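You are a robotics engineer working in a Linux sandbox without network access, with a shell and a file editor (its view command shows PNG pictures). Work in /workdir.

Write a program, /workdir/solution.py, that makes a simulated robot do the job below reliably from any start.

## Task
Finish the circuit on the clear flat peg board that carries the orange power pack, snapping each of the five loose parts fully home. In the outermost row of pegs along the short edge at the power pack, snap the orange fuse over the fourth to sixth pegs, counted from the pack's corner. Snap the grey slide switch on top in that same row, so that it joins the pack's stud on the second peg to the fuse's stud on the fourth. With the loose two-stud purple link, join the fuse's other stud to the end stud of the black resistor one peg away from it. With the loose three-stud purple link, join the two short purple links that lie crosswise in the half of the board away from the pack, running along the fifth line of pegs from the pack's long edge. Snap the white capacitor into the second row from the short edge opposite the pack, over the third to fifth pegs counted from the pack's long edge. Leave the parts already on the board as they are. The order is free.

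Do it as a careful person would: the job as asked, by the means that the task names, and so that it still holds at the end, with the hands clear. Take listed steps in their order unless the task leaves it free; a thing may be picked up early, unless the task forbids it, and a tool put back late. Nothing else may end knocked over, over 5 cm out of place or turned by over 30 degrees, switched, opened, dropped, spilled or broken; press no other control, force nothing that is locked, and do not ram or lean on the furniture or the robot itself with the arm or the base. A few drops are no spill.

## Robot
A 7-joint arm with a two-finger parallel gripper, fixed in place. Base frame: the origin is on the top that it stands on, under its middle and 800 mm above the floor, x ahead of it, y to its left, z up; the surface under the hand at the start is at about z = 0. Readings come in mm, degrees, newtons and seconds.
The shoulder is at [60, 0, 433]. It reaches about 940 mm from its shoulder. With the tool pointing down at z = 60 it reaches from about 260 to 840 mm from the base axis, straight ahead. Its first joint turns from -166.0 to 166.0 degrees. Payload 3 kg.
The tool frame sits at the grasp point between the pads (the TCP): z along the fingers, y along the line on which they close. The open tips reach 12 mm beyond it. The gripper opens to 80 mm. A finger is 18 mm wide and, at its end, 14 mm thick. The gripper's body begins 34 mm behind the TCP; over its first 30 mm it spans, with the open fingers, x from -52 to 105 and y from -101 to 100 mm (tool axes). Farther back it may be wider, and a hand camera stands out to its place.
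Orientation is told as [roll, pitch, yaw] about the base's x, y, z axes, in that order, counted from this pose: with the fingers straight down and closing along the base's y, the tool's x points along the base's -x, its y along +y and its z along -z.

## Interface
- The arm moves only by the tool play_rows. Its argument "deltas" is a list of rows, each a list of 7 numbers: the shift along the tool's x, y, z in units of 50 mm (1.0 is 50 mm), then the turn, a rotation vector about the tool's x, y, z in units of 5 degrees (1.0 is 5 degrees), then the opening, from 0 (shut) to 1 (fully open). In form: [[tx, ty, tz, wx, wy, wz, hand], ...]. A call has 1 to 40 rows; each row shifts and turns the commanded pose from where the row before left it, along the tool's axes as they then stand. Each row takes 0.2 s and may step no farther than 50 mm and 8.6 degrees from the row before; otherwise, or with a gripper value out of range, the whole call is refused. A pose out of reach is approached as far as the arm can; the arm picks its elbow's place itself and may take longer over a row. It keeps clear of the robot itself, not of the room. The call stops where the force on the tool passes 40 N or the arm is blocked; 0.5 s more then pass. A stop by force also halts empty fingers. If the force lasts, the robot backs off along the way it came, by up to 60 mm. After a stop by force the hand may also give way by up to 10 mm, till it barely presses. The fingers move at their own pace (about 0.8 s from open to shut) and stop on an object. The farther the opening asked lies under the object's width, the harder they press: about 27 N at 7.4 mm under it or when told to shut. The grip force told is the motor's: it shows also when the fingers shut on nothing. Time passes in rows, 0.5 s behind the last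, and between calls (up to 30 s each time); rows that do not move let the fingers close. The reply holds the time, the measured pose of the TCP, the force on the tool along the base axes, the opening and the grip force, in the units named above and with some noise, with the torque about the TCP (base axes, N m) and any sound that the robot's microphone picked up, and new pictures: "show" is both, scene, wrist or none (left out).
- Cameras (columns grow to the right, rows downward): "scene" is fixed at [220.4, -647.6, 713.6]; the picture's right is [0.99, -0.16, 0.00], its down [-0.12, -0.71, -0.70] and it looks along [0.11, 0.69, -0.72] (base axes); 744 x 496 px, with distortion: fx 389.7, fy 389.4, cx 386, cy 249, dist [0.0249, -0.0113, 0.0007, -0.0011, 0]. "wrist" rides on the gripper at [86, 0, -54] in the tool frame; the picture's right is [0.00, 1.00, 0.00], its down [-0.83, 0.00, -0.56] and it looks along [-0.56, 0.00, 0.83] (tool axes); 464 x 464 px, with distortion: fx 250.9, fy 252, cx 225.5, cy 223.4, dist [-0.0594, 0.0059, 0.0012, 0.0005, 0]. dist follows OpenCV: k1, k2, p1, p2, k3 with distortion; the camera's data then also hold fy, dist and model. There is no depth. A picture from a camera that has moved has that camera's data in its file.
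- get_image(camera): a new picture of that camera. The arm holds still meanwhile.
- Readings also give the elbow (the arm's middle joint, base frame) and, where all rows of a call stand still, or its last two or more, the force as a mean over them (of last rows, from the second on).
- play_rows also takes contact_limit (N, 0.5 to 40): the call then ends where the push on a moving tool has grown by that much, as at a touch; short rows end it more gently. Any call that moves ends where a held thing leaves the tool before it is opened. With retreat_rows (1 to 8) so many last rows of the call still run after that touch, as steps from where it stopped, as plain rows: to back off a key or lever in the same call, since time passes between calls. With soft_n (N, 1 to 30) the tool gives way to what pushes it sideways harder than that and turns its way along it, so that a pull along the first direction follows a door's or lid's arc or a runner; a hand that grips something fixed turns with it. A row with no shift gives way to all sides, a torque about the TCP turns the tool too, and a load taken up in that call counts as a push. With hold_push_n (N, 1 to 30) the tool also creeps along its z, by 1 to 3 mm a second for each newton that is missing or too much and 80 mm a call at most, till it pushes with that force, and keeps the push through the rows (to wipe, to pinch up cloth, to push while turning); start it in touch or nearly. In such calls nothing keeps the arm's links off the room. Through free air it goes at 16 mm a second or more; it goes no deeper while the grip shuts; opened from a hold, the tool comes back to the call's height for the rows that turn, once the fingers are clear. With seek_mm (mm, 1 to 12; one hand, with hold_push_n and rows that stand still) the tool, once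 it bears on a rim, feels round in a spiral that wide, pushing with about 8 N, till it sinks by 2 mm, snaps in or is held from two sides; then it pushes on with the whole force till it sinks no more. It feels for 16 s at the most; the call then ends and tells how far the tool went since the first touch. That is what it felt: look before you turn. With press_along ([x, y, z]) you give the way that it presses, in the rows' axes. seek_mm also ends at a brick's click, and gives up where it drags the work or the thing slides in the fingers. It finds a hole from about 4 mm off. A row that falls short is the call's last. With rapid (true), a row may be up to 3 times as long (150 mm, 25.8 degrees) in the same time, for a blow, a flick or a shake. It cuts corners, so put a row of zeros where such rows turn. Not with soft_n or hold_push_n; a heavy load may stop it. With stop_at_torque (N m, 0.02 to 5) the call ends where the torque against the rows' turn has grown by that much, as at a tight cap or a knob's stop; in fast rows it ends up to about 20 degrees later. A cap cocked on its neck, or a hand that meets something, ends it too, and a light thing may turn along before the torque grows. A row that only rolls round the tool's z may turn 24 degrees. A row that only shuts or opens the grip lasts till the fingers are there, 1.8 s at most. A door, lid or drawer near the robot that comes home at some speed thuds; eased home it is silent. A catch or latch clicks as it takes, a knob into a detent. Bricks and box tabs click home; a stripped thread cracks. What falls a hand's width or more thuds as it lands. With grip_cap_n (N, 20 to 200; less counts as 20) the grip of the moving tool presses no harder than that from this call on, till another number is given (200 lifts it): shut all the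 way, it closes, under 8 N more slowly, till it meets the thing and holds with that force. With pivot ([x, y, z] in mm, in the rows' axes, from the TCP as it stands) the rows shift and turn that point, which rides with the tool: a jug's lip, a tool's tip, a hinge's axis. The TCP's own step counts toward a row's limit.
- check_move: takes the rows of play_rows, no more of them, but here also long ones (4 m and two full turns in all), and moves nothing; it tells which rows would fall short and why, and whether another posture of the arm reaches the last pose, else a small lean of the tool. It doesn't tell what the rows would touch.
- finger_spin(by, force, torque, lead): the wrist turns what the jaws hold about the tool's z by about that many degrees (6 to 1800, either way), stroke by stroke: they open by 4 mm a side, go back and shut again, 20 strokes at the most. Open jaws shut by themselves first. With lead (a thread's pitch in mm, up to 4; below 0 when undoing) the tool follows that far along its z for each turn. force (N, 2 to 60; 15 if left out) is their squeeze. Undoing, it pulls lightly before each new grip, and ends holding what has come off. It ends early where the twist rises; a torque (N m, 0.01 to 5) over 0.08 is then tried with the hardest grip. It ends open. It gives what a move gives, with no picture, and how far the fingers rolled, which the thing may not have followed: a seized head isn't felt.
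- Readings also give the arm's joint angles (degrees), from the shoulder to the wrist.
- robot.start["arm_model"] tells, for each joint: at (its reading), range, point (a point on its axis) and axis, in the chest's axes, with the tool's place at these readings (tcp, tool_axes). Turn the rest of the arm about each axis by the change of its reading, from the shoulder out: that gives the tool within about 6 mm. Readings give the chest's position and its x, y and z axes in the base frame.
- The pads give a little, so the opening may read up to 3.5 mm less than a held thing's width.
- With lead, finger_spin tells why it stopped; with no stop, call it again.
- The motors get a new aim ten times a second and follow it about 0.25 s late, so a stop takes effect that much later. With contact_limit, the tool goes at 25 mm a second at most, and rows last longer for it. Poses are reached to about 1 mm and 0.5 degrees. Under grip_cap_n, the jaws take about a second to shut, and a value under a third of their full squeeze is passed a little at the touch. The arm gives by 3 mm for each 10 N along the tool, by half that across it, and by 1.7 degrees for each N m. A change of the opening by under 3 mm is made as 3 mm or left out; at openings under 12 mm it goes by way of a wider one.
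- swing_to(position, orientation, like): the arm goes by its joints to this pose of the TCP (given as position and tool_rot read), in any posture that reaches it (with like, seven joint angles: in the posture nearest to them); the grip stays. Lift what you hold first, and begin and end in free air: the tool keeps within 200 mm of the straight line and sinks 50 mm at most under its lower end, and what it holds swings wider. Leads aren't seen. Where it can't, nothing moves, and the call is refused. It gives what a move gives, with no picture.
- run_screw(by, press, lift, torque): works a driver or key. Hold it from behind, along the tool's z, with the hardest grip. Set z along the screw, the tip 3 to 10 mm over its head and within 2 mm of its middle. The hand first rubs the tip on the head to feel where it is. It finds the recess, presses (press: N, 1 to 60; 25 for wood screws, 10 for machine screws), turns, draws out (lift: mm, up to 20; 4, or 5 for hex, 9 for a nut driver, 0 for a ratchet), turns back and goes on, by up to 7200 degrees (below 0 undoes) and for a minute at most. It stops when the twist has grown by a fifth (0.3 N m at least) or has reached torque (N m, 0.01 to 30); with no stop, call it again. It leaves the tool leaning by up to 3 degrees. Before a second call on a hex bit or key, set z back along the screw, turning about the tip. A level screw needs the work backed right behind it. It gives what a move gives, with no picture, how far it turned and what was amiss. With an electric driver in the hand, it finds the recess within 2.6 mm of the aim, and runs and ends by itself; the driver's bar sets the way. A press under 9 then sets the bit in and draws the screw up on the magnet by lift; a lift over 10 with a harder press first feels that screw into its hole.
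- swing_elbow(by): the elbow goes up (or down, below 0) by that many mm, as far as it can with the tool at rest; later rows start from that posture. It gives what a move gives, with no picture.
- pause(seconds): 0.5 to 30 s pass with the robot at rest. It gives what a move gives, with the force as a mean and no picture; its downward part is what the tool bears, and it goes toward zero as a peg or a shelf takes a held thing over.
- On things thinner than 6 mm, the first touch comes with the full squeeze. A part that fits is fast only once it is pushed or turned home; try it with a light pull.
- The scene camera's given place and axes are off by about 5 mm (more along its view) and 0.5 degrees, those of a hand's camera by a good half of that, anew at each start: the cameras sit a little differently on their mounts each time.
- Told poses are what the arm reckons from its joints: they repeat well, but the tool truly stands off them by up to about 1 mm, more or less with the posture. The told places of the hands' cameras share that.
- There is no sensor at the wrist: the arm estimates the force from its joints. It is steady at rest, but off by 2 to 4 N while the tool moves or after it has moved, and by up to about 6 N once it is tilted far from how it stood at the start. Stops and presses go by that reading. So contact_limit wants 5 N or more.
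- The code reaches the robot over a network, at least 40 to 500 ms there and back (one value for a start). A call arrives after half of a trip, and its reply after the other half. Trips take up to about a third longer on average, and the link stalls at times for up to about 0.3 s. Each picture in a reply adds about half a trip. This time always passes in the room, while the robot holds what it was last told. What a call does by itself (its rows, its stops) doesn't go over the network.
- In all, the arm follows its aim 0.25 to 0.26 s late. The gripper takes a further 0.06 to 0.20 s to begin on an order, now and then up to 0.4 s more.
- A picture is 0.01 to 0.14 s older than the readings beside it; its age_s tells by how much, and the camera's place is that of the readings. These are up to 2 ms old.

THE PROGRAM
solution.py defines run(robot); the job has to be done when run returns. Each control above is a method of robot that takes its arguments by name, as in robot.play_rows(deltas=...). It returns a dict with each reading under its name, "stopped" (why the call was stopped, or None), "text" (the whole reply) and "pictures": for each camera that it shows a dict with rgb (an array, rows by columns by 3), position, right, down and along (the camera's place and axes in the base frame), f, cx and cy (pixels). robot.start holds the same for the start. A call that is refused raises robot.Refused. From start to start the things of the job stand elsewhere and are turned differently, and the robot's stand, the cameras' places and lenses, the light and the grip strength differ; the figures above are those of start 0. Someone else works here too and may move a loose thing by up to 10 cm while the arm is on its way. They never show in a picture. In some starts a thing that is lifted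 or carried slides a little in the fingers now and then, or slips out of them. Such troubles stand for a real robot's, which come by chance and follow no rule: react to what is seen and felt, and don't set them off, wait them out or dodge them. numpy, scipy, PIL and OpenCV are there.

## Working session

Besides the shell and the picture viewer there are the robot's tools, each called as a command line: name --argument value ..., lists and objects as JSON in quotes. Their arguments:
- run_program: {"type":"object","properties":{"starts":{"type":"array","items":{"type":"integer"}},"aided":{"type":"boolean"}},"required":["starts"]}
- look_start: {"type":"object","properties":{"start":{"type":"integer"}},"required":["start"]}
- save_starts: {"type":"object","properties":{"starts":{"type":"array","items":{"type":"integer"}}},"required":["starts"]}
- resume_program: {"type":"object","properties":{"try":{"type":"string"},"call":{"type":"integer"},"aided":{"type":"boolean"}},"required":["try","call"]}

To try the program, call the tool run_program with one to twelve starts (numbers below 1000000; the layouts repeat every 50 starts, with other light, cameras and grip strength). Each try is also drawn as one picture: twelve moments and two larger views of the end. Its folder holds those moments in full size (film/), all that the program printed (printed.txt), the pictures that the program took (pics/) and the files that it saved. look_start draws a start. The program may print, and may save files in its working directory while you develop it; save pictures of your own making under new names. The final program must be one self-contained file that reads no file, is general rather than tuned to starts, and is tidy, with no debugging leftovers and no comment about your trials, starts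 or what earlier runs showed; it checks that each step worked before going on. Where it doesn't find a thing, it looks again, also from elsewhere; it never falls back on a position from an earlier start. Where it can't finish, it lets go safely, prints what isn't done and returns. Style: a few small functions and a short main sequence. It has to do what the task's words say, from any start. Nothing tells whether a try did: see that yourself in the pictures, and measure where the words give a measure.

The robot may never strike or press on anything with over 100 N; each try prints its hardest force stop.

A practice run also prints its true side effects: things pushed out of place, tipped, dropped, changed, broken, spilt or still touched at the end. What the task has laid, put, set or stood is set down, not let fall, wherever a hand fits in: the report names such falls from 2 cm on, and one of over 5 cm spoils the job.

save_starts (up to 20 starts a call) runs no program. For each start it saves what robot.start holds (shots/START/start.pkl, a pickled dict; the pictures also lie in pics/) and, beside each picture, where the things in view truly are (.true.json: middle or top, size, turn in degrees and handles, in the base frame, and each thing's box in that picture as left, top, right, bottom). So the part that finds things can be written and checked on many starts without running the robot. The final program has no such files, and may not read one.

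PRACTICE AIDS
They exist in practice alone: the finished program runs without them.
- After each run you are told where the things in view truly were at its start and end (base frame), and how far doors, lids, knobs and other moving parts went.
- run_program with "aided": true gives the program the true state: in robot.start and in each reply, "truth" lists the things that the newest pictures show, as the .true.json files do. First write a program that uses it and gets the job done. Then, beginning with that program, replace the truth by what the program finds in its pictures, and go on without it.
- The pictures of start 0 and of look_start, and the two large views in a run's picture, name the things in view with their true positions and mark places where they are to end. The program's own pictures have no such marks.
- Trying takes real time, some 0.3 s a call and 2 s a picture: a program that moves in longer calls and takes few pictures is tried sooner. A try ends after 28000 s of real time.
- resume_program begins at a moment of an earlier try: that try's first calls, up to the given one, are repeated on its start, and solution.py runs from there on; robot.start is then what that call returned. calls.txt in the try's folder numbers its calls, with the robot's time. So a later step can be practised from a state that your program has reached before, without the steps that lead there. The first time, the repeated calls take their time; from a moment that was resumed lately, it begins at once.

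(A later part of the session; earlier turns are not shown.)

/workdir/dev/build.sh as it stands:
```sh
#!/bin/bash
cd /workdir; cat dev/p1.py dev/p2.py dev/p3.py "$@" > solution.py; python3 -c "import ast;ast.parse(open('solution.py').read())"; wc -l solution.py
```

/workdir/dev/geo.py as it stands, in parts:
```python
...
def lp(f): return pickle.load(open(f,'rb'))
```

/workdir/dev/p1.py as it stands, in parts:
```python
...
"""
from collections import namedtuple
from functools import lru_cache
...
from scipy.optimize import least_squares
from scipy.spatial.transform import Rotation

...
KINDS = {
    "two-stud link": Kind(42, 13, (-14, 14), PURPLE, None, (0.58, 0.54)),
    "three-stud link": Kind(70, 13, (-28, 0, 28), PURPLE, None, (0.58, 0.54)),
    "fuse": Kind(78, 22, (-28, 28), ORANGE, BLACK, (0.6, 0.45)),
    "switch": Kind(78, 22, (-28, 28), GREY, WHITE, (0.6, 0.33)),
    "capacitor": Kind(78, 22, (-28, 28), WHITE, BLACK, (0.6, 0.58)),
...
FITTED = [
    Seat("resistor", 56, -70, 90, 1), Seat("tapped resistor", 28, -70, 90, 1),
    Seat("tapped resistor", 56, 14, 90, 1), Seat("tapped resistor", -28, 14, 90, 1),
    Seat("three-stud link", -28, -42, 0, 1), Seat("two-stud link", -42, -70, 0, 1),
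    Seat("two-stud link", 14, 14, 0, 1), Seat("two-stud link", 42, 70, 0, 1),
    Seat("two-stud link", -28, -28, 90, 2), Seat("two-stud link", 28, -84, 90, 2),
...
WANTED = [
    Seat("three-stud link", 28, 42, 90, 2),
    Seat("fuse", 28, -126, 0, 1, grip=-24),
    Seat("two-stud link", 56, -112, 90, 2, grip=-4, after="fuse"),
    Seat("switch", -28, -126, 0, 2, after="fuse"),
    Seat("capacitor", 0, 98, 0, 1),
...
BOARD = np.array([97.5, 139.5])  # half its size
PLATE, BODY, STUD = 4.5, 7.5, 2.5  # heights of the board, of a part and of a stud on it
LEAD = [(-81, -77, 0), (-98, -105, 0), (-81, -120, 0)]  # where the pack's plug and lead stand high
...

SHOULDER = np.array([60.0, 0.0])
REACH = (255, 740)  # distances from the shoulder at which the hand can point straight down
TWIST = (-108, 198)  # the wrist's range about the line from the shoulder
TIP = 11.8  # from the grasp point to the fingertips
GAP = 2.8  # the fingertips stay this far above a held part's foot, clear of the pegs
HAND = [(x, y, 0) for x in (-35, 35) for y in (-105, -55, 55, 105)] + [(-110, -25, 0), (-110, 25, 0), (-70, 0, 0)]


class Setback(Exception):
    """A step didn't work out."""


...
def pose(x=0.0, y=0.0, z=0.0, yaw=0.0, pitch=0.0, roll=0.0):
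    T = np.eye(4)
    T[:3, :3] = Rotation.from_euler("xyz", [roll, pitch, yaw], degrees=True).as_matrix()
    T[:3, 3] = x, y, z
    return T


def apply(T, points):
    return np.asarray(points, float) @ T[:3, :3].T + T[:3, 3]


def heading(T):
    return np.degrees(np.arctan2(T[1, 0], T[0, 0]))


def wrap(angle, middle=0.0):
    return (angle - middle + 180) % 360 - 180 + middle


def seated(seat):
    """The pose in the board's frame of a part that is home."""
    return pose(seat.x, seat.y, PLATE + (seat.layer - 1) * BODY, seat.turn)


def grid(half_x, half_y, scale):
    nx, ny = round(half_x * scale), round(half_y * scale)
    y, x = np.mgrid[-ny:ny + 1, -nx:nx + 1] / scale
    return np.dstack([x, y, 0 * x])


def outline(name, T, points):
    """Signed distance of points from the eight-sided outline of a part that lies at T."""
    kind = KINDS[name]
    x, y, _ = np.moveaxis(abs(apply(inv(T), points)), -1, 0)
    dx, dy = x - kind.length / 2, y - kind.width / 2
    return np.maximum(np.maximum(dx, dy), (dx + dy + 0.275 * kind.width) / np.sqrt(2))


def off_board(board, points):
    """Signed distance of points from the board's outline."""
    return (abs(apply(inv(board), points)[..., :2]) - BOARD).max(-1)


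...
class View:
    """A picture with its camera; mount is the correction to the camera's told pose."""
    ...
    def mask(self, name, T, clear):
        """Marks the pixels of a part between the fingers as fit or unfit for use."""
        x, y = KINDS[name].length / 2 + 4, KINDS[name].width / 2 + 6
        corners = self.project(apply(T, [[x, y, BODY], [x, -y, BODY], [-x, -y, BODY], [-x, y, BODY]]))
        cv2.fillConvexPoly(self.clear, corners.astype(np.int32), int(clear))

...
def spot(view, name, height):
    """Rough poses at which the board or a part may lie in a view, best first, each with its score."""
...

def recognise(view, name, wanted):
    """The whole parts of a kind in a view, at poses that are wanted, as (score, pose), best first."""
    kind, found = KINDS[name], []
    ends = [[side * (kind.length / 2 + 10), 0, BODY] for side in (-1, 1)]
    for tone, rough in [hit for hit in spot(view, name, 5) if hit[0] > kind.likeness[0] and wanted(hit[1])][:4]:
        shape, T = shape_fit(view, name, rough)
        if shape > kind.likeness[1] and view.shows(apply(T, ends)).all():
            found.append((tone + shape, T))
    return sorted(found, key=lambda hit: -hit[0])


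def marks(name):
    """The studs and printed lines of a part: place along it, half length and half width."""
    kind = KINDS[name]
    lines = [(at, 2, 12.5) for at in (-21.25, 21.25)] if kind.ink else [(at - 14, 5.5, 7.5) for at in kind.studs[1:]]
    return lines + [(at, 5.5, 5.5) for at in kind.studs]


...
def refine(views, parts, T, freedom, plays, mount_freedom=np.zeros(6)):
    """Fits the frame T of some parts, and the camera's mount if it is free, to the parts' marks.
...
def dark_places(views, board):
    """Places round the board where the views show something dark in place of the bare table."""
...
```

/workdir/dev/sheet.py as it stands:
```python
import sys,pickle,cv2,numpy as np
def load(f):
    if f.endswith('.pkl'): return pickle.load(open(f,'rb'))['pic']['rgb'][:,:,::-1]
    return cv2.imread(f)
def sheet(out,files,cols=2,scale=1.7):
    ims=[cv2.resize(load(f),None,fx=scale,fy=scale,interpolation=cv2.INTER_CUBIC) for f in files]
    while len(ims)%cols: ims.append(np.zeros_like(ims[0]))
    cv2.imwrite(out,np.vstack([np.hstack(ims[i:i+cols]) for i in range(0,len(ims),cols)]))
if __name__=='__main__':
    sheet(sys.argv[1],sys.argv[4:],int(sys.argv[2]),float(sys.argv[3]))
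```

```bash
cd /workdir; python3 - <<'E'
s=open('dev/p1.py').read()
s=s.replace("from scipy.spatial.transform import Rotation","from scipy.spatial import cKDTree\nfrom scipy.spatial.transform import Rotation")
a=s.index("SHOULDER = "); b=s.index("class Setback")
s=s[:a]+'''SHOULDER = np.array([60.0, 0.0])
REACH = (250, 748)  # distances from the shoulder at which the hand works well pointing straight down
TWIST = (-108, 200)  # the wrist's range about the line from the shoulder
TIP = 11.8  # from the grasp point to the fingertips
GAP = 2.8  # the fingertips stay this far above a held part's foot, clear of the pegs
CARRY = 36  # height of a carried part's foot, clear of all on the board but the lead
HAND = [(x, y, 0) for x in (-35, 0, 35) for y in range(-105, 106, 30)] + [(x, y, 0) for x in (-110, -70) for y in (-25, 0, 25)]
SHIFTS = sorted(np.mgrid[-280:281:10, -280:281:10].reshape(2, -1).T, key=norm)


'''+s[b:]
s=s.replace('''def recognise(view, name, wanted):
    """The whole parts of a kind in a view, at poses that are wanted, as (score, pose), best first."""''','''def recognise(view, name, wanted):
    """The whole parts of a kind in a view, at poses that are wanted, as (score, pose), best first."""''')
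s=s.replace('''def off_board(''','''def spine(name, T):
    """Points along the middle line of a part that lies at T."""
    return apply(T, [[x, 0, 0] for x in np.linspace(-0.5, 0.5, 5) * KINDS[name].length])


def off_board(''')
open('dev/p1.py','w').write(s)
E
cat > dev/p2.py <<'E'

# Moving

def polar(T):
    """A hand pose about the shoulder: distance, bearing, height, twist, pitch and roll."""
    x, y = T[:2, 3] - SHOULDER
    bearing = np.degrees(np.arctan2(y, x))
    roll, pitch, yaw = Rotation.from_matrix(T[:3, :3]).as_euler("xyz", degrees=True)
    return np.array([np.hypot(x, y), bearing, T[2, 3], wrap(yaw - bearing, np.mean(TWIST)), pitch, roll])


def from_polar(distance, bearing, height, twist=0.0, pitch=0.0, roll=0.0):
    return pose(*SHOULDER, yaw=bearing) @ pose(distance, 0, height, twist, pitch, roll)


def route(start, goal, step=35.0):
    """Hand poses from start to goal that curve round the robot and keep the wrist in its range."""
    first, last = polar(start), polar(goal)
    change = last - first
    length = norm([change[0], change[2], np.radians(change[1]) * max(first[0], last[0])])
    turn = abs(change[1] + change[3]) + norm(change[4:])
    count = int(max(length / step, turn / 7)) + 1
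    return [from_polar(*(first + change * (i + 1) / count)) for i in range(count)]


def at_height(T, height):
    return pose(z=height - T[2, 3]) @ T


class Arm:
    def __init__(self, robot):
        self.robot, self.reply = robot, robot.start
        self.opening = 80.0
        self.snapped = False

    @property
    def hand(self):
        return pose(*self.reply["position"], *self.reply["tool_rot"][::-1])

    @property
    def force(self):
        return np.array(self.reply["force"], float)

    def holds(self):
        return self.opening == 0 and self.reply["gripper_width"] > 4

    def rows(self, path):
        tool = np.diag([-1.0, 1, -1, 1])
        steps = [tool @ inv(start) @ end @ tool for start, end in zip([self.hand] + path, path)]
        turns = [Rotation.from_matrix(step[:3, :3]).as_rotvec(degrees=True) for step in steps]
        return [np.r_[step[:3, 3] / 50, turn / 5, self.opening / 80].tolist() for step, turn in zip(steps, turns)]

    def play(self, path, **options):
        """Runs through hand poses, listening for snaps; gives why the arm stopped early, or None."""
        rows = self.rows(path)
        for i in range(0, len(rows), 40):
            self.reply = self.robot.play_rows(deltas=rows[i:i + 40], **options)
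            for sound in re.findall(r"snap|pop", "".join(re.findall(r"heard:.*", self.reply["text"]))):
                self.snapped = sound == "snap"
            if self.reply["stopped"]:
                break
        return self.reply["stopped"]

    def reaches(self, goal):
        path = route(self.hand, at_height(goal, 110))[::3] + [at_height(goal, 110), at_height(goal, 60), goal]
        return "every row is in reach" in self.robot.check_move(deltas=self.rows(path))["text"]

    def move(self, goal, within=3.0):
        """Goes to a pose and corrects what is left of the error."""
        ends = np.array([[-30, 0, 0], [30, 0, 0]])
        for _ in range(4):
            stopped = self.play(route(self.hand, goal) + [goal])
            if stopped:
                raise Setback(stopped)
            error = abs(apply(self.hand, ends) - apply(goal, ends)).max()
            if error < within:
                return
        if error > 5:
            raise Setback("a pose is out of reach")

    def rise(self, height):
        if self.hand[2, 3] < height - 3:
            self.move(at_height(self.hand, height), within=5.0)

    def travel(self, goal, height=110.0):
        """Goes to a pose by way of a safe height."""
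        self.rise(height)
        self.move(at_height(goal, max(height, goal[2, 3])), within=5.0)
        if goal[2, 3] < height:
            self.move(goal, within=2.0)

    def touch(self, goal):
        """Creeps toward a pose till the hand meets something; gives whether it has."""
        return bool(self.play(route(self.hand, goal, 1.0), contact_limit=6.5))

    def open(self, opening):
        self.opening = float(opening)
        self.play([self.hand] * 5)

    def press(self, goal):
        """Pushes straight down toward a pose, giving way sideways, till a snap or 30 N; then eases off."""
        rest, sunk = self.force, np.zeros(3)
        self.touch(goal)
        for _ in range(25):
            push = self.force - rest
            if self.snapped or push[2] > 30:
                break
            step = np.append(0.2 * push[:2], -1.5)
            sunk += step
            self.play([pose(*step) @ self.hand] * 2)
        eased = pose(*-sunk) @ self.hand
        self.play(route(self.hand, eased, 4.0) + [pose(z=15) @ eased])

    def drag(self, point, shift, force):
        """Presses the shut fingers on a point and slides what lies there over the table."""
        start = self.pressing(point, shift)
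        self.rise(110)
        self.open(0)
        self.travel(pose(z=12) @ start)
        if not self.touch(pose(z=-6) @ start):
            raise Setback("there was nothing to slide")
        self.play([self.hand] * 5, hold_push_n=force)
        self.play([pose(*shift * part) @ self.hand for part in np.linspace(0, 1, int(norm(shift) / 5) + 2)], hold_push_n=force)
        self.rise(110)

    @staticmethod
    def pressing(point, shift):
        """The hand pose that presses on a point and leans as far as the reach at either end of a shift needs."""
        reach = max(polar(pose(*point))[0], polar(pose(*point[:2] + shift))[0])
        bearing = polar(pose(*point[:2] + shift / 2))[1]
        return pose(*point, bearing + 175, np.interp(reach, [735, 800], [0, 16])) @ pose(z=TIP)

E
cat > dev/p3.py <<'E'

# The job

class Bench:
    """The arm, and what it knows of the board and the loose parts."""

    def __init__(self, robot):
        self.arm = Arm(robot)
        self.start = self.arm.hand
        self.mount = np.eye(4)
        self.board = None
        self.slid = np.zeros(2)
        self.fitted = list(FITTED)
        self.loose = {}
        self.handled = set()
        self.dark = None

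    # Looking

    def look(self):
        return View(self.arm.robot.get_image(camera="wrist")["pictures"]["wrist"], self.mount)

    def look_from(self, T, height, twist=None):
        """A view from above a pose, or from as near to that as the arm reaches."""
        distance, bearing = polar(T)[:2]
        if twist is None:
            twist = 180 if distance < 320 else 0
        self.arm.travel(from_polar(np.clip(distance, 300, 730), bearing, height, twist), height)
        return self.look()

    def look_round(self, T, height):
        twists = (-90, 0, 90, 180) if polar(self.arm.hand)[3] < 45 else (180, 90, 0, -90)
        return (self.look_from(T, height, twist) for twist in twists)

    def parts(self):
        return [(seat.name, seated(seat)) for seat in self.fitted]

    def track_board(self, view, plays=(4, 2)):
        """Updates the board's pose from a view; gives whether the view bears it out."""
        board, (agree,) = refine([view], self.parts(), self.board, (3, 3, 0, 1, 0, 0), plays)
        if agree.sum() < max(3, 0.6 * len(agree)):
            return False
        self.board = board
        return True

    def find_board(self):
        """Finds the board from above where it was last seen, else from above the hand's first place."""
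        for place in (self.board, self.start):
            for view in self.look_round(place, 270) if place is not None else ():
                for _, rough in spot(view, "board", 12)[:2]:
                    board, (agree,) = refine([view], self.parts(), rough, (10, 10, 0, 5, 0, 0), (7, 3))
                    if agree.sum() >= 12:
                        self.board = board
                        return
        raise Setback("the board isn't in sight")

    def survey(self):
        """Finds the board, calibrates the hand's camera on it, and maps what stands round it."""
        scene = View(self.arm.robot.get_image(camera="scene")["pictures"]["scene"], on_hand=False)
        self.board = next((T for _, T in spot(scene, "board", 12) if polar(T)[0] < 1000), None)
        self.find_board()
        high = list(self.look_round(self.board, 270))
        views = high + list(self.look_round(self.board, 130))
        self.board, agree = refine(views, self.parts(), self.board, (5, 5, 0, 2, 0, 0), (7, 3, 2), (5, 5, 5, 0.5, 0.5, 0.5))
        if any(marks.sum() < 0.5 * len(marks) - 2 for marks in agree):
            raise Setback("the views of the board disagree")
        self.mount = inv(views[0].told) @ views[0].camera
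        self.dark = cKDTree(dark_places(high, self.board)[:, :2])
        for view in high:
            self.note_parts(view, [seat.name for seat in WANTED if seat.name not in self.loose])

    def is_loose(self, name, T):
        """Whether a part seen at T can be the loose one rather than one that is fitted."""
        if off_board(self.board, T[:3, 3]) > 0:
            return True
        return name in self.handled and not any(
            outline(other, self.board @ place, T[:3, 3]) < 0 and abs(np.sin(np.radians(heading(T) - heading(self.board @ place)))) < 0.3
            for other, place in self.parts())

    def note_parts(self, view, names):
        """Notes where the named parts lie in a view. Half a long link looks like a short one, so the links compete."""
        links = {name for name in KINDS if "link" in name}
        hits = [(score + 0.08 * (name == "three-stud link"), name, T)
                for name in set(names) | (links if links & set(names) else set())
                for score, T in recognise(view, name, lambda T: self.is_loose(name, T))]
        for score, name, T in sorted(hits, key=lambda hit: hit[0]):
            if name in names and not any(rival > score and norm(other[:2, 3] - T[:2, 3]) < 25 for rival, _, other in hits):
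                self.loose[name] = T

    def search(self, names, first=()):
        """Looks round from above all that is known till the named parts are found."""
        visited = []
        while set(names) - set(self.loose):
            places = [T for T in (*first, *self.loose.values(), self.board, self.start)
                      if all(norm(T[:2, 3] - other[:2, 3]) > 70 for other in visited)]
            if not places:
                return
            visited.append(places[0])
            for view in self.look_round(places[0], 250):
                self.note_parts(view, set(names) - set(self.loose))
                if not set(names) - set(self.loose):
                    return

    def locate(self, name):
        """The rough pose of a loose part, freshly seen from above."""
        last = [self.loose.pop(name)] if name in self.loose else []
        if last:
            self.note_parts(self.look_from(last[0], 150), [name])
        self.search([name], last)
        if name not in self.loose:
            raise Setback(f"the {name} isn't in sight")
        return self.loose[name]

    def track_part(self, view, name, T, freedom, plays):
        view.mask(name, T, True)
        T, (agree,) = refine([view], [(name, pose())], T, freedom, plays)
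        if agree.sum() < max(3, len(marks(name)) - 1):
            raise Setback(f"the {name} isn't where it was expected")
        return T

    # Planning

    def has_room(self, hand, spare=0, reach=REACH):
        """Whether a hand pose is in range and clear of what stands on the table."""
        distance, _, _, twist, _, _ = polar(hand)
        return (reach[0] + spare < distance < reach[1] - spare and TWIST[0] + spare / 4 < twist < TWIST[1] - spare / 4
                and self.dark.query(apply(hand, HAND)[:, :2])[0].min() > 8 + spare)

    def over_lead(self, hand):
        return cKDTree(apply(hand, HAND)[:, :2]).query(apply(self.board, LEAD)[:, :2])[0].min() < 28

    def side(self, seat, board, spare=0):
        """The way round in which the hand can serve a seat, or None. At 180 the camera is away from the pack."""
        for side in (180, 0):
            if all(self.has_room(board @ seated(seat) @ pose(at, yaw=side), spare) for at in {seat.grip, 0}):
                return side

    def board_can_slide(self, shift):
        rim = grid(*BOARD, 0.08).reshape(-1, 3)
        parts = np.reshape([spine(name, T) for name, T in self.loose.items()], (-1, 3))
        boards = [pose(*shift * part) @ self.board for part in np.linspace(0, 1, 12)]
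        gaps = [min(off_board(board, parts).min(initial=99) - 11, self.dark.query(apply(board, rim)[:, :2])[0].min())
                for board in boards]
        return min(gaps) > min(gaps[0] - 3, 14)

    def handle(self, shift):
        """The bare place nearest the board's middle by which it can be slid, or None."""
        places = [np.array([x, y, PLATE]) for x in range(-70, 71, 28) for y in range(-112, 113, 28)]
        for place in sorted(places, key=norm):
            point = apply(self.board, place)
            hand = Arm.pressing(point, shift)
            if (all(outline(name, T, place) > 18 for name, T in self.parts()) and not self.over_lead(hand)
                    and all(self.has_room(T, reach=(230, 795)) for T in (hand, pose(*shift) @ hand))):
                return point

    def next_seat(self, seats):
        """A seat that can be served now; if none can, the board is slid till one can."""
        ready = [seat for seat in seats if seat.after not in [other.name for other in seats]]
        if all(self.side(seat, self.board) is None for seat in ready):
            self.slide_board(self.plan_slide([seats] + [[seat] for seat in ready]))
        for seat in ready:
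            if self.side(seat, self.board) is not None:
                return seat
        raise Setback("the board didn't slide far enough")

    def plan_slide(self, groups):
        for seats in groups:
            for shift in SHIFTS:
                if (all(self.side(seat, pose(*shift) @ self.board, 16) is not None for seat in seats)
                        and self.board_can_slide(shift) and self.handle(shift) is not None):
                    return shift
        raise Setback("the board can't be brought into reach")

    def clear_shift(self, name, T):
        """The shortest shift that takes a part to bare table with room all round."""
        others = [(other, place) for other, place in self.loose.items() if other != name]
        for shift in SHIFTS:
            points = spine(name, pose(*shift) @ T)
            hands = [pose(*shift) @ T @ pose(yaw=turn) for turn in (0, 180)]
            if (off_board(self.board, points).min() > 45 and all(outline(*other, points).min() > 45 for other in others)
                    and any(self.has_room(hand, 30) and not self.over_lead(hand) for hand in hands)):
                return shift
        raise Setback(f"there is no room for the {name}")

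    # Doing

    def slide_board(self, shift):
        before, point = self.board, self.handle(shift)
        self.arm.drag(point, shift, 15)
        self.board = pose(*shift) @ before
        self.find_board()
        self.slid += self.board[:2, 3] - before[:2, 3]

    def slide_part(self, name, T):
        shift = self.clear_shift(name, T)
        studs = apply(T, [[at, 0, BODY] for at in KINDS[name].studs])
        self.arm.drag(max(studs, key=lambda stud: stud[:2] @ shift), shift, 8)
        self.loose[name] = pose(*shift) @ T

    def facing(self, T, grip):
        """A part's pose, taken the way round in which the hand can grip it, or None."""
        for T in sorted((T, T @ pose(yaw=180)), key=lambda T: abs(polar(T @ grip)[3] - (180 if polar(T)[0] < 300 else 45))):
            hand = T @ grip
            if self.has_room(hand, reach=(0, REACH[1])) and not self.over_lead(hand) and self.arm.reaches(pose(z=-3) @ hand):
                return T

    def pick(self, name, T, grip):
        """Grips a part that lies on the table; gives its pose in the hand."""
        arm = self.arm
        arm.rise(110)
        arm.opening = KINDS[name].width + 14
        for height, plays in ((60, (5, 2)), (26, (2,))):
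            arm.travel(at_height(T @ grip, height), 110 if height > 26 else 0)
            T = self.track_part(self.look(), name, T, (5, 5, 1, 5, 0, 0), plays)
        arm.move(at_height(T @ grip, 17), 0.6)
        arm.touch(at_height(T @ grip, 7))
        table = arm.hand[2, 3] - TIP
        if abs(table) > 3:
            raise Setback(f"the fingers didn't reach the table beside the {name}")
        arm.move(at_height(T, table - 0.3) @ grip, 0.5)
        arm.open(0)
        if abs(arm.reply["gripper_width"] + 1 - KINDS[name].width) > 3:
            raise Setback(f"the {name} isn't in the fingers")
        self.handled.add(name)
        return at_height(inv(grip), table - 0.3 - arm.hand[2, 3])

    def carry(self, name, held, goal):
        """Takes a held part to above a pose, as low as the pack's lead allows."""
        hand = at_height(goal, CARRY) @ inv(held)
        lead = apply(self.board, LEAD)
        close = any(outline(name, T @ held, lead).min() < 30 for T in route(self.arm.hand, hand, 10))
        self.arm.travel(hand, hand[2, 3] + 40 * close)

    def place(self, seat, held):
        """Sets a held part on its seat, guided by the marks on the part and on the board."""
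        arm, name = self.arm, seat.name
        self.carry(name, held, self.board @ seated(seat))
        for height in (7, 4):
            view = self.look()
            view.mask(name, arm.hand @ held, False)
            if not self.track_board(view):
                self.find_board()
                raise Setback("the board has moved")
            held = inv(arm.hand) @ self.track_part(view, name, arm.hand @ held, (2, 1, 0.5, 1, 1, 0), (4, 2))
            goal = self.board @ seated(seat) @ inv(held)
            arm.move(pose(z=height) @ goal, 0.6)
        arm.snapped = False
        arm.touch(pose(z=-2) @ goal)
        arm.open(KINDS[name].width + 4)
        arm.move(pose(z=25) @ arm.hand)

    def miss(self, seat):
        """How far the part at a seat lies beside it."""
        view = self.look()
        self.track_board(view)
        home = self.board @ seated(seat)
        T = self.track_part(view, seat.name, home @ pose(z=0 if self.arm.snapped else 1.3), (2, 2, 0.5, 2, 1, 0), (3, 2))
        return norm((spine(seat.name, T) - spine(seat.name, home))[:, :2], axis=1).max()

    def snap(self, seat, side):
        """Presses a seated part home at its middle; on the switch the fingers stand astride the slider."""
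        arm = self.arm
        if self.miss(seat) > 2.5:
            raise Setback(f"the {seat.name} lies beside its seat")
        top = self.board @ seated(seat) @ pose(z=BODY + TIP, yaw=side)
        arm.open(13 if seat.name == "switch" else 0)
        arm.move(pose(z=20) @ top)
        arm.move(pose(z=8) @ top, 0.7)
        arm.press(pose(z=-3) @ top)
        arm.opening = 30.0
        arm.move(pose(z=25) @ top)
        if not arm.snapped or self.miss(seat) > 2.5:
            raise Setback(f"the {seat.name} didn't snap home")
        self.fitted.append(seat)
        del self.loose[seat.name]

    def fit(self, seat):
        side = self.side(seat, self.board)
        grip = pose(seat.grip, 0, TIP + GAP, side)
        T = self.facing(self.locate(seat.name), grip)
        if T is None:
            self.slide_part(seat.name, self.loose[seat.name])
            return
        self.place(seat, self.pick(seat.name, T, grip))
        self.snap(seat, side)

    def recover(self, name):
        if self.arm.holds():
            raise RuntimeError("holding")
        self.arm.rise(110)


def run(robot):
    bench = Bench(robot)
    bench.survey()
    bench.search([seat.name for seat in WANTED])
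    for _ in range(12):
        seats = [seat for seat in WANTED if seat not in bench.fitted]
        if not seats:
            break
        try:
            seat = bench.next_seat(seats)
            bench.fit(seat)
        except Setback:
            bench.recover(seat.name)
    if norm(bench.slid) > 20:
        bench.slide_board(-bench.slid)
    bench.look_from(bench.board, 200)
    print("left:", [seat.name for seat in WANTED if seat not in bench.fitted])
E
sed -i 's/^from collections import namedtuple/import re\nfrom collections import namedtuple/' dev/p1.py
dev/build.sh dev/dbg.py
```

```text
856 solution.py
```

run_program --starts '[13]' --aided true

```text
start 13: the program ran to its end; ended at 397 s after 213 calls; force stops 0; side effects: capacitor is still touched; picture: runs/011_start13/film.png
truly, at the start (base frame, mm): circuit board middle [479.0, 560.0, 4.0], turned 33.0 degrees; lead middle [457.0, 417.0, 43.0]; upper medium link middle [350.0, 320.0, 5.0], turned 0.0 degrees; jack plug middle [453.0, 452.0, 35.0], turned 33.0 degrees; power pack middle [474.0, 440.0, 16.0], turned 33.0 degrees; short link middle [481.0, 478.0, 10.0], turned 33.0 degrees; short link middle [230.0, 320.0, 5.0], turned 0.0 degrees; short link middle [548.0, 504.0, 17.0], turned 33.0 degrees; lower medium link middle [478.0, 510.0, 10.0], turned 33.0 degrees; short link middle [470.0, 521.0, 17.0], turned 33.0 degrees; tapped resistor middle [540.0, 516.0, 10.0], turned 33.0 degrees; resistor module middle [564.0, 531.0, 10.0], turned 33.0 degrees; tapped resistor middle [448.0, 557.0, 10.0], turned 33.0 degrees; short link middle [541.0, 567.0, 17.0], turned 33.0 degrees; short link middle [483.0, 579.0, 10.0], turned 33.0 degrees; fan middle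 [378.0, -185.0, 51.0], turned to -0.0 degrees (shut 0.0, open 360.0)
truly, at the end (base frame, mm): circuit board middle [480.0, 559.0, 4.0], turned 32.0 degrees; capacitor module middle [426.0, 643.0, 40.0], turned 32.0 degrees; short link middle [478.0, 641.0, 10.0], turned 32.0 degrees; upper medium link middle [481.0, 610.0, 17.0], turned 32.0 degrees; short link middle [484.0, 579.0, 10.0], turned 32.0 degrees; tapped resistor middle [449.0, 556.0, 10.0], turned 32.0 degrees; tapped resistor middle [520.0, 601.0, 10.0], turned 32.0 degrees; short link middle [471.0, 521.0, 17.0], turned 32.0 degrees; lower medium link middle [478.0, 509.0, 10.0], turned 32.0 degrees; short link middle [481.0, 478.0, 10.0], turned 32.0 degrees; power pack middle [473.0, 439.0, 16.0], turned 32.0 degrees; slide switch module middle [523.0, 438.0, 17.0], turned 31.0 degrees; lead middle [457.0, 416.0, 43.0]; short link middle [340.0, 853.0, 110.0], turned 0.0 degrees; red led module middle [368.0, 865.0, 150.0], turned 0.0 degrees
truly, parts that move: fan turns from 0 (shut) to 360 (open) degrees: -0 at the start, -0 to -0 on the way, -0 at the end; main switch slides from 0 (shut) to 6 (open) mm: 0 at the start, 0 to 0 on the way, 0 at the end
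setback 213 the capacitor isn't where it was expected
^^^^^^^^^^^^^^^^^^^^^^^^^^^^^^^^^^^^^^^^^^^^^^^^^^
  File "solution.py", line 610, in track_part
    raise Setback(f"the {name} isn't where it was expected")
<run_path>.Setback: the capacitor isn't where it was expected

During handling of the above exception, another exception occurred:

Traceback (most recent call last):
  File "solution.py", line 854, in run
    try: _run(_spy)
         ~~~~^^^^^^
  File "solution.py", line 797, in run
    bench.recover(seat.name)
    ~~~~~~~~~~~~~^^^^^^^^^^^
  File "solution.py", line 781, in recover
    raise RuntimeError("holding")
RuntimeError: holding
```

```bash
cd /workdir; cat > dev/lg.sh <<'E'
#!/bin/bash
# brief log: refinements, sounds, setbacks
grep -E "refine|heard|SETBACK|seen|drag|left the" "$1/log.txt" | sed -e 's/stopped in row.*asked.*lie[s]*/TOUCH/' -e 's/  */ /g' | cut -c1-${2:-170}
E
chmod +x dev/lg.sh; dev/lg.sh runs/011_start13 | tail -62; ls runs/011_start13/v*.pkl | tail -12
```

```text
 seen three-stud link [(1.39, [351.0, 320.0, 0.0, 90.0])]
 seen switch [(1.17, [129.0, 448.0, 0.0, 0.0])]
 seen capacitor [(1.48, [130.0, 609.0, 0.0, 0.0])]
 seen fuse [(1.52, [131.0, 529.0, 0.0, 0.0])]
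 seen three-stud link [(1.5, [349.0, 320.0, 0.0, 90.0])]
 seen two-stud link [(1.51, [230.0, 319.0, 0.0, 90.0]), (1.37, [349.0, 334.0, 0.0, 90.0]), (1.33, [349.0, 306.0, 0.0, 90.0])]
 seen three-stud link [(1.65, [349.0, 320.0, 0.0, 90.0]), (1.17, [230.0, 333.0, 0.0, 90.0])]
 seen two-stud link [(1.61, [230.0, 319.0, 0.0, 90.0]), (1.48, [349.0, 334.0, 0.0, 90.0]), (1.46, [350.0, 306.0, 0.0, 90.0])]
 refine three-stud link [349.92 320.15 -0.43 90.17 0. 0. ] d [ 0.37 -0.46 -0.43 0.17 0. 0. ] ['5/5'] 
 refine three-stud link [350.05 320.57 -0.34 90.18 0. 0. ] d [ 0.42 -0.13 0.09 0. 0. 0. ] ['5/5'] 
 refine board [478.96 560.03 0. 32.79 0. 0. ] d [0.18 0.04 0. 0.02 0. 0. ] ['20/20'] 
 refine three-stud link [479.75 609.72 35.06 123.3 0.63 0. ] d [-0.37 0.08 -0.14 0.2 0.53 -0. ] ['5/5'] 
 refine board [479.04 560.11 0. 32.8 0. 0. ] d [0.1 0.02 0. 0.01 0. 0. ] ['14/14'] 
 refine three-stud link [479.82 609.65 18.38 122.99 0.06 -0.1 ] d [-0.64 0.09 -0.17 -0.01 0.33 -0. ] ['5/5'] 
 refine board [479.07 560.59 0. 32.77 0. 0. ] d [ 0.29 0.38 0. -0.02 0. 0. ] ['19/20'] 
 refine three-stud link [480.28 611.34 13.31 122.99 0.04 0. ] d [ 0.02 -0.49 0.01 0.22 0.04 0. ] ['5/5'] 
#69 fit/snap/press t149.6 [481.0, 611.6, 34.2] [-0.1, -0.1, 122.7] F [-2.1, -3.1, 11.0] w 0.0 22.8 heard: snap
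 refine board [479.18 560.53 0. 32.78 0. 0. ] d [ 0.06 -0.11 0. 0.01 0. 0. ] ['19/20'] 
 refine three-stud link [480.07 611.02 12.02 122.79 -0.03 0. ] d [-0.04 -0.09 0.02 0.01 -0.03 0. ] ['5/5'] 
 seen fuse [(1.68, [130.0, 530.0, 0.0, 0.0])]
 refine fuse [129.93 530.23 0.13 0.34 0. 0. ] d [-0.18 0.72 0.13 0.34 0. 0. ] ['4/4'] 
 refine fuse [130.3 530.12 -0.07 0.11 0. 0. ] d [ 0.37 -0.11 -0.2 -0.23 0. 0. ] ['4/4'] 
 refine board [479.1 560.31 0. 32.58 0. 0. ] d [-0.19 -0.15 0. -0.2 0. 0. ] ['6/6'] 
 refine fuse [572.64 471.44 34.39 33.13 0.75 0.2 ] d [ 1.82 0.35 -0.02 0.73 0.55 0. ] ['3/4'] 
 refine board [479.27 560.68 0. 32.53 0. 0. ] d [ 0.34 0.22 0. -0.05 0. 0. ] ['6/6'] 
 refine fuse [570.21 469.5 11.25 32.5 0.22 -0.21] d [ 0.01 0.01 0.01 -0.62 0.47 0. ] ['4/4'] 
 refine board [478.05 559.88 0. 32.32 0. 0. ] d [-1.46 -0.01 0. -0.21 0. 0. ] ['8/8'] 
 refine fuse [569.59 468.64 5.76 32.64 0.2 -0. ] d [ 0.58 -0.05 -0.04 0.31 0.2 -0. ] ['4/4'] 
#109 fit/snap/press t215.2 [569.0, 469.1, 26.3] [0.2, 0.2, -147.9] F [-5.1, -4.9, 15.4] w 0.0 21.9 heard: snap
 refine board [477.85 560.12 0. 32.24 0. 0. ] d [-0.04 0.31 0. -0.08 0. 0. ] ['8/8'] 
 refine fuse [569.02 468.38 4.5 32.52 0.29 0. ] d [ 0.17 -0.23 0. 0.28 0.29 0. ] ['4/4'] 
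 seen three-stud link [(1.2, [230.0, 334.0, 0.0, 90.0]), (1.15, [230.0, 306.0, 0.0, 90.0])]
 seen two-stud link [(1.61, [230.0, 320.0, 0.0, 90.0])]
 refine two-stud link [229.73 319.74 -0.15 -89.74 0. 0. ] d [ 0.04 0.03 -0.15 0.26 0. 0. ] ['3/3'] 
 refine two-stud link [230.09 319.95 -0.31 -89.65 0. 0. ] d [-0.2 0.37 -0.16 0.09 0. 0. ] ['3/3'] 
 refine board [478.15 559.84 0. 32.45 0. 0. ] d [ 0.1 -0.4 0. 0.2 0. 0. ] ['14/14'] 
 refine two-stud link [584.56 496.26 36.32 122.09 -0.37 0.2 ] d [ 1.29 0.15 -0.17 0.29 -0.47 -0. ] ['3/3'] 
 refine board [478.39 559.39 0. 32.49 0. 0. ] d [-0.04 -0.51 0. 0.04 0. 0. ] ['9/9'] 
 refine two-stud link [586.22 495.09 18.37 122.23 -0.3 0. ] d [-0.93 -0.01 0.06 0.14 -0.03 0. ] ['3/3'] 
 refine board [479.16 558.69 0. 32.2 0. 0. ] d [ 0.28 -1. 0. -0.29 0. 0. ] ['13/16'] 
 refine two-stud link [586.53 494.05 13.25 122.3 -0.16 0. ] d [ 0.09 -0.41 -0.05 0.1 -0.16 0. ] ['3/3'] 
#151 fit/snap/press t288.3 [586.0, 493.4, 31.6] [0.1, 0.0, -57.8] F [-2.6, -0.5, 14.7] w 0.0 22.6 heard: snap
 refine board [479.42 559.04 0. 32.22 0. 0. ] d [0.41 0.16 0. 0.01 0. 0. ] ['13/16'] 
 refine two-stud link [586.69 494.07 11.98 122.09 -0.11 0. ] d [-0.15 -0.11 -0.02 -0.13 -0.11 0. ] ['3/3'] 
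 seen switch [(1.39, [130.0, 450.0, 0.0, 0.0])]
 refine switch [129.93 450.17 -0.08 0.06 0. 0. ] d [ 0.15 0.5 -0.08 0.06 0. 0. ] ['4/4'] 
 refine switch [130.4 450.24 0.12 0.25 0. 0. ] d [0.47 0.07 0.21 0.19 0. 0. ] ['4/4'] 
 refine board [478.87 559.12 0. 32.22 0. 0. ] d [-0.43 0.36 0. 0. 0. 0. ] ['14/14'] 
 refine switch [522.26 437.25 36.81 32.47 -0.16 -0.4 ] d [-0.66 0.09 0.01 0.07 -0.06 0. ] ['4/4'] 
 refine board [479.05 559.23 0. 32.2 0. 0. ] d [ 0.21 -0.01 0. -0.01 0. 0. ] ['8/8'] 
 refine switch [522.62 437.49 18.62 32.07 -0.42 -0.2 ] d [ 0.28 0.29 -0.1 0. -0.26 0. ] ['4/4'] 
 refine board [479.02 559.13 0. 32.15 0. 0. ] d [-0.07 -0.07 0. -0.06 0. 0. ] ['12/14'] 
 refine switch [522.74 437.48 13.24 32.2 -0.05 0. ] d [ 0.29 -0.27 -0.06 0.05 -0.05 0. ] ['4/4'] 
#194 fit/snap/press t361.4 [522.6, 437.5, 31.7] [0.0, 0.1, -147.8] F [-2.2, -0.9, 15.1] w 13.2 0.1 heard: snap
 refine board [479.11 559.24 0. 32.23 0. 0. ] d [0.13 0.04 0. 0.09 0. 0. ] ['15/17'] 
 refine switch [522.47 437.52 12.02 31.77 0.19 0. ] d [-0.24 -0.09 0.02 -0.47 0.19 -0. ] ['4/4'] 
 seen capacitor [(1.6, [130.0, 610.0, 0.0, 0.0])]
 refine capacitor [130.53 610. 0.39 0.05 0. 0. ] d [0.84 0.34 0.39 0.05 0. 0. ] ['3/4'] 
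 refine capacitor [130.26 610.15 -0.06 0.16 0. 0. ] d [-0.27 0.15 -0.45 0.11 0. 0. ] ['3/4'] 
 refine board [480.13 559.55 0. 32.25 0. 0. ] d [ 1.04 -0.28 0. 0.02 0. 0. ] ['11/11'] 
 refine capacitor [427.27 643.28 35.26 31.75 0.08 -0. ] d [ 0.41 0.09 -0.04 -0.35 -0.02 0. ] ['2/4'] 
!! SETBACK the capacitor isn't where it was expected
runs/011_start13/v154.pkl
runs/011_start13/v157.pkl
runs/011_start13/v161.pkl
runs/011_start13/v163.pkl
runs/011_start13/v174.pkl
runs/011_start13/v179.pkl
runs/011_start13/v184.pkl
runs/011_start13/v197.pkl
runs/011_start13/v200.pkl
runs/011_start13/v204.pkl
runs/011_start13/v206.pkl
runs/011_start13/v213.pkl
```

```bash
cd /workdir; python3 dev/sheet.py tmp/a.png 3 1.15 runs/011_start13/v{204,206,213,157,179,197}.pkl
```

```text
(no output)
```

View /workdir/tmp/a.png

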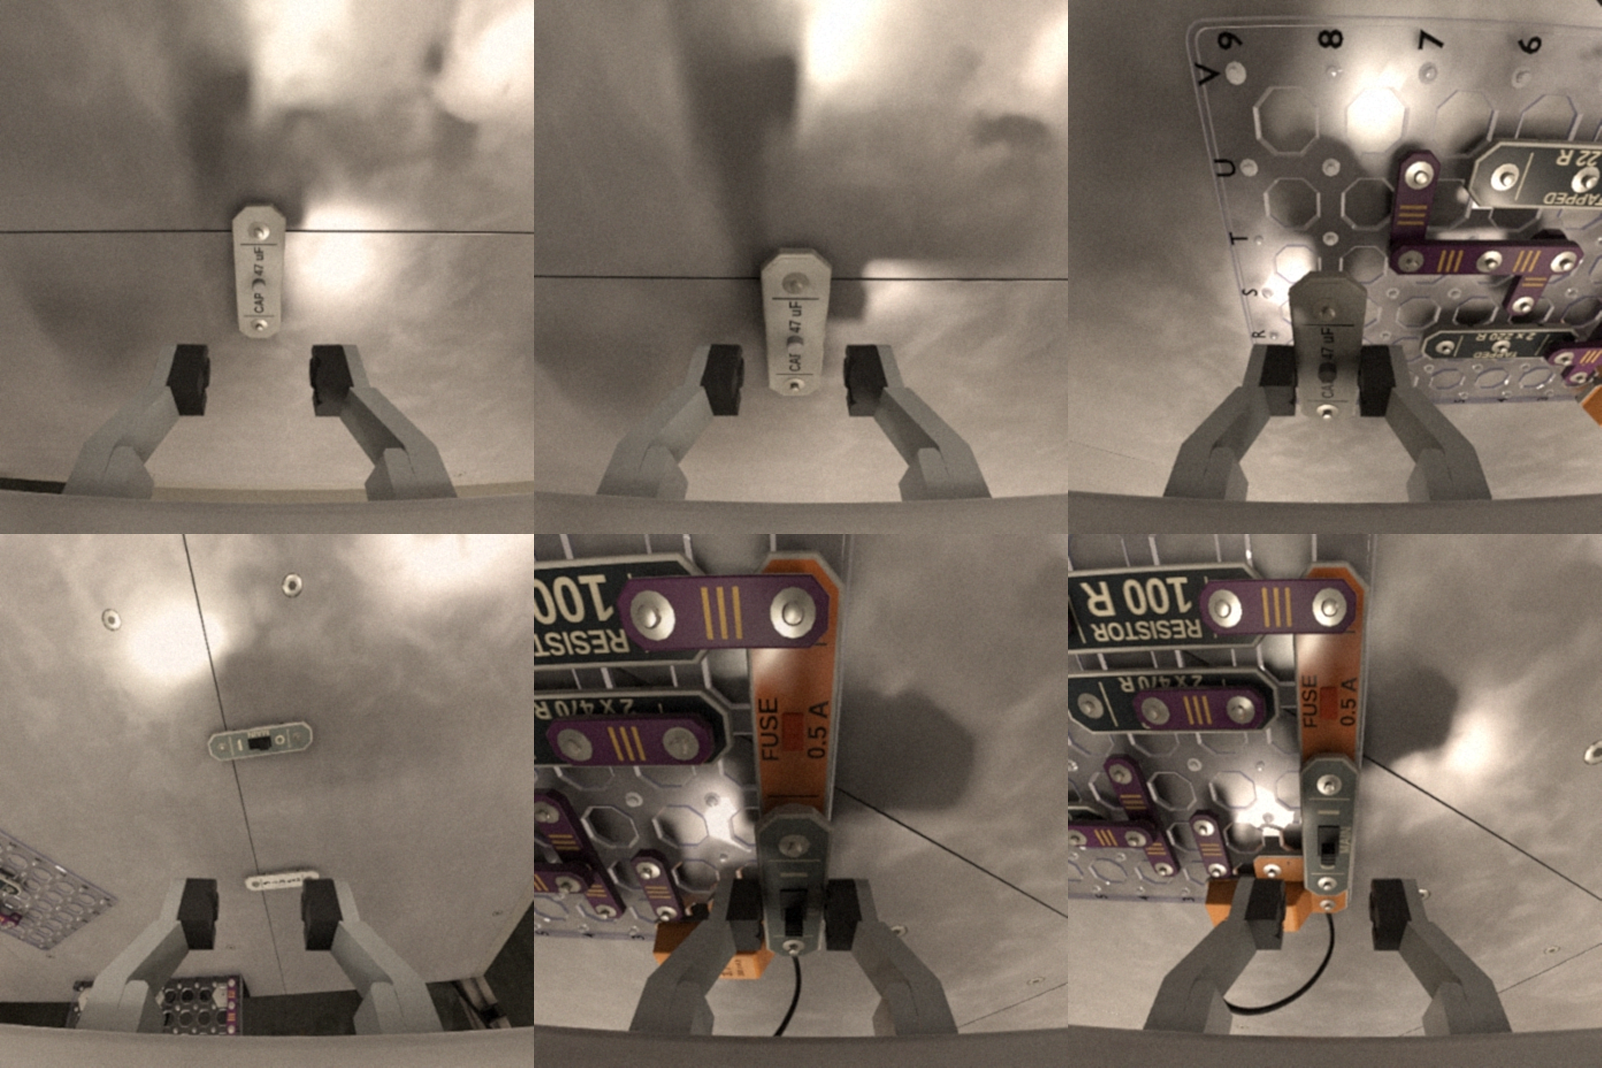

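```bash
cd /workdir; cat > tmp/cr.py <<'E'
import sys,glob,pickle; sys.path.insert(0,'dev')
exec(open('dev/p1.py').read()+open('dev/p2.py').read())
import geo
np.set_printoptions(suppress=True,precision=2)
def P(T): return np.array([*T[:3, 3], *Rotation.from_matrix(T[:3, :3]).as_euler("xyz", degrees=True)[::-1]]).round(2)
st=geo.start(13); C=inv(pose(*st['position'],*st['tool_rot'][::-1]))@View(st['pictures']['wrist']).told
print(P(C), {k:v for k,v in st['pictures']['wrist'].items() if k!='rgb'})
for f in sorted(glob.glob('runs/011_start13/v*.pkl'))[10:]:
    d=geo.lp(f); r=d['read']; H=pose(*r['position'],*r['tool_rot'][::-1])
    print(f[-8:],P(inv(H)@View(d['pic']).told@inv(C)),d['pic'].get('age_s'))
E
python3 tmp/cr.py; sed -n '/#13[0-9] /,/#15[0-5] /p' runs/011_start13/log.txt | cut -c1-150 | head -30
```

```text
[-86.2   -0.3   54.2   89.94  -0.   145.81] {'position': array([405.3, 199.6, 263.6]), 'right': array([0., 1., 0.]), 'down': array([ 0.83, -0.  ,  0.56]), 'along': array([ 0.56, -0.  , -0.83]), 'f': 250.9, 'cx': 225.5, 'cy': 223.4, 'fy': 252.0, 'dist': array([-0.06,  0.01,  0.  ,  0.  ,  0.  ]), 'model': 'radial', 'age_s': 0.066}
v032.pkl [-0.01  0.47  0.18  0.03 -0.02 -0.09] 0.077
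v034.pkl [-0.19  0.2   0.09 -0.11 -0.02  0.07] 0.084
v038.pkl [ 0.11  0.57 -0.19  0.06 -0.01  0.02] 0.069
v040.pkl [ 0.31  0.44  0.2   0.04 -0.    0.03] 0.082
v048.pkl [ 0.14  0.38  0.52 -0.   -0.05 -0.  ] 0.073
v053.pkl [-0.13  0.44  0.12 -0.02 -0.    0.08] 0.081
v059.pkl [ 0.34  0.42 -0.07  0.02 -0.08  0.02] 0.089
v072.pkl [-0.1   0.52  0.27  0.06 -0.08  0.05] 0.084
v075.pkl [ 0.15 -0.01 -0.15  0.1   0.03  0.11] 0.085
v079.pkl [ 0.23  0.2   0.27  0.04 -0.04 -0.05] 0.063
v081.pkl [-0.26  0.4  -0.49 -0.04 -0.14  0.04] 0.089
v091.pkl [ 0.19  0.39 -0.03  0.57 -0.04 -0.01] 0.088
v093.pkl [-0.13  0.16  0.39  0.09 -0.13 -0.02] 0.094
v099.pkl [-0.03  0.17  0.1  -0.01 -0.07  0.01] 0.069
v112.pkl [ 0.19  0.31  0.55  0.03 -0.1  -0.07] 0.063
v115.pkl [-0.06  0.51 -0.04  0.09  0.03  0.05] 0.087
v119.pkl [-0.13  0.39 -0.05 -0.01  0.03 -0.01] 0.08
v121.pkl [-0.24  0.22 -0.07 -0.04 -0.06 -0.03] 0.067
v129.pkl [-0.28  0.28 -0.27  0.05 -0.05 -0.08] 0.071
v134.pkl [ 0.26  0.3   0.2   0.05  0.   -0.07] 0.079
v140.pkl [ 0.19  0.42  0.08 -0.02 -0.01  0.02] 0.095
v154.pkl [-0.25  0.53  0.66  0.04 -0.04  0.01] 0.068
v157.pkl [ 0.09  0.4   0.12 -0.05  0.02  0.04] 0.091
v161.pkl [-0.06  0.1   0.17 -0.01 -0.05  0.02] 0.09
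v163.pkl [ 0.12 -0.01  0.11 -0.   -0.04  0.02] 0.076
v174.pkl [ 0.17  0.25  0.43  0.03 -0.12 -0.  ] 0.09
v179.pkl [ 0.34 -0.08 -0.01  0.04 -0.1  -0.05] 0.068
v184.pkl [ 0.17  0.33  0.33  0.09 -0.02 -0.06] 0.075
v197.pkl [ 0.08  0.27  0.09  0.07 -0.09  0.03] 0.086
v200.pkl [-0.01  0.68 -0.06  0.06  0.01  0.03] 0.066
v204.pkl [-0.    0.2   0.08  0.07 -0.09 -0.  ] 0.084
v206.pkl [ 0.35  0.25 -0.06  0.05 -0.06  0.02] 0.09
v213.pkl [ 0.05  0.31 -0.19 -0.02 -0.11 -0.07] 0.09
#130 fit/place/move t255.3 [588.7, 491.2, 33.6] [0.0, -0.2, -57.7] F [-1.3, -0.8, -0.2] w 12.2 30.0 
#131 fit/place/move t256.7 [588.5, 491.3, 33.6] [0.0, -0.7, -57.7] F [-1.0, 0.1, -0.7] w 12.2 29.4 
#132 fit/place/move t258.1 [587.8, 490.5, 34.7] [0.0, -0.7, -57.7] F [-1.2, 0.5, -1.2] w 12.2 29.9 
#133 fit/place/move t259.4 [588.6, 491.5, 33.4] [0.0, -0.2, -58.2] F [-1.2, -0.6, -1.1] w 12.2 29.6 
#134 fit/place/look PIC wrist
   refine board [478.39 559.39   0.    32.49   0.     0.  ] d [-0.04 -0.51  0.    0.04  0.    0.  ] ['9/9'] 
   refine two-stud link [586.22 495.09  18.37 122.23  -0.3    0.  ] d [-0.93 -0.01  0.06  0.14 -0.03  0.  ] ['3/3'] 
#135 fit/place/move t261.9 [588.2, 492.1, 31.3] [0.0, -0.5, -57.8] F [-0.7, -1.4, -0.5] w 12.2 30.0 
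#136 fit/place/move t263.2 [588.2, 490.9, 31.2] [0.0, -0.5, -57.9] F [-1.0, -0.7, -0.7] w 12.2 30.4 
#137 fit/place/touch t265.9 [588.5, 491.4, 29.3] [0.0, -0.5, -57.9] F [-1.6, -0.5, -0.4] w 12.2 29.8 stopped in row 7: the force on the tool changed b
#138 fit/place/open t268.1 [587.8, 490.8, 29.4] [0.0, -0.5, -57.9] F [-1.5, 0.3, -1.4] w 17.0 0.1  mean force: [-1.52, 0.19, -1.37]
#139 fit/place/move t269.5 [587.9, 490.8, 54.0] [-0.1, -0.5, -57.8] F [-0.8, -1.1, 0.9] w 17.0 0.0 
#140 fit/snap/miss/look PIC wrist
   refine board [479.16 558.69   0.    32.2    0.     0.  ] d [ 0.28 -1.    0.   -0.29  0.    0.  ] ['13/16'] 
   refine two-stud link [586.53 494.05  13.25 122.3   -0.16   0.  ] d [ 0.09 -0.41 -0.05  0.1  -0.16  0.  ] ['3/3'] 
#141 fit/snap/open t272.7 [588.1, 490.8, 54.0] [0.0, -0.5, -57.8] F [-0.8, -1.1, 0.9] w 0.0 22.9  mean force: [-0.81, -1.06, 0.92]
#142 fit/snap/move t274.1 [586.4, 493.7, 51.1] [-0.1, 0.0, -57.9] F [-0.9, -1.1, 0.9] w 0.0 23.2 
#143 fit/snap/move t275.4 [586.0, 494.6, 39.6] [0.2, 0.0, -57.9] F [0.3, 0.2, 0.3] w 0.0 23.2 
#144 fit/snap/move t276.9 [586.2, 493.3, 39.6] [0.2, 0.0, -57.9] F [-0.9, 1.1, -0.1] w 0.0 22.7 
#145 fit/snap/press/touch t280.0 [586.5, 493.4, 33.0] [-0.3, -0.1, -57.9] F [-1.7, 0.4, 1.5] w 0.0 23.2 stopped in row 11: the force on the tool chang
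#146 fit/snap/press t281.4 [586.5, 493.5, 32.9] [-0.3, -0.1, -57.9] F [-1.7, 0.4, 3.0] w 0.0 22.8 
#147 fit/snap/press t282.7 [586.5, 493.4, 32.9] [-0.2, -0.1, -57.9] F [-1.6, 0.2, 6.0] w 0.0 22.8 
#148 fit/snap/press t284.1 [586.6, 493.5, 32.8] [-0.2, -0.1, -57.9] F [-2.2, -0.5, 8.0] w 0.0 23.1 
#149 fit/snap/press t285.5 [586.7, 493.7, 32.7] [-0.2, -0.1, -57.9] F [-4.0, -2.2, 12.2] w 0.0 23.3 
#150 fit/snap/press t286.9 [586.7, 493.7, 32.6] [0.0, 0.0, -57.9] F [-3.3, -1.7, 13.3] w 0.0 22.6 
```

```bash
cd /workdir; python3 - <<'E'
s=open('dev/p3.py').read()
s=s.replace("if agree.sum() < max(3, len(marks(name)) - 1):","if agree.sum() < len(marks(name)) - (2 if KINDS[name].ink else 1):")
s=s.replace('''        arm.opening = 30.0
        arm.move(pose(z=25) @ top)
        if not arm.snapped or self.miss(seat) > 2.5:
''','''        if not arm.snapped:
''')
s=s.replace('''        if self.arm.holds():
            raise RuntimeError("holding")
        self.arm.rise(110)
''','''        if self.arm.holds():
            self.lay_aside(name)
        self.arm.rise(110)

    def lay_aside(self, name):
        """Sets a held part down on the bare table."""
        arm = self.arm
        now = arm.hand @ self.held
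        T = pose(*now[:2, 3], yaw=heading(now))
        T = pose(*self.clear_shift(name, T)) @ T
        self.carry(name, self.held, T)
        arm.move(pose(z=14) @ T @ inv(self.held))
        arm.touch(pose(z=-6) @ T @ inv(self.held))
        arm.open(KINDS[name].width + 10)
        self.loose[name] = T
''')
s=s.replace('''        return at_height(inv(grip), table - 0.3 - arm.hand[2, 3])
''','''        self.held = at_height(inv(grip), table - 0.3 - arm.hand[2, 3])
        return self.held
''')
s=s.replace('''        except Setback:
            bench.recover(seat.name)
''','''        except Setback:
            bench.loose[seat.name] = bench.arm.hand if bench.arm.opening == 0 else bench.loose.get(seat.name, bench.arm.hand)
            bench.recover(seat.name)
''')
open('dev/p3.py','w').write(s)
E
dev/build.sh dev/dbg.py
```

```text
868 solution.py
```

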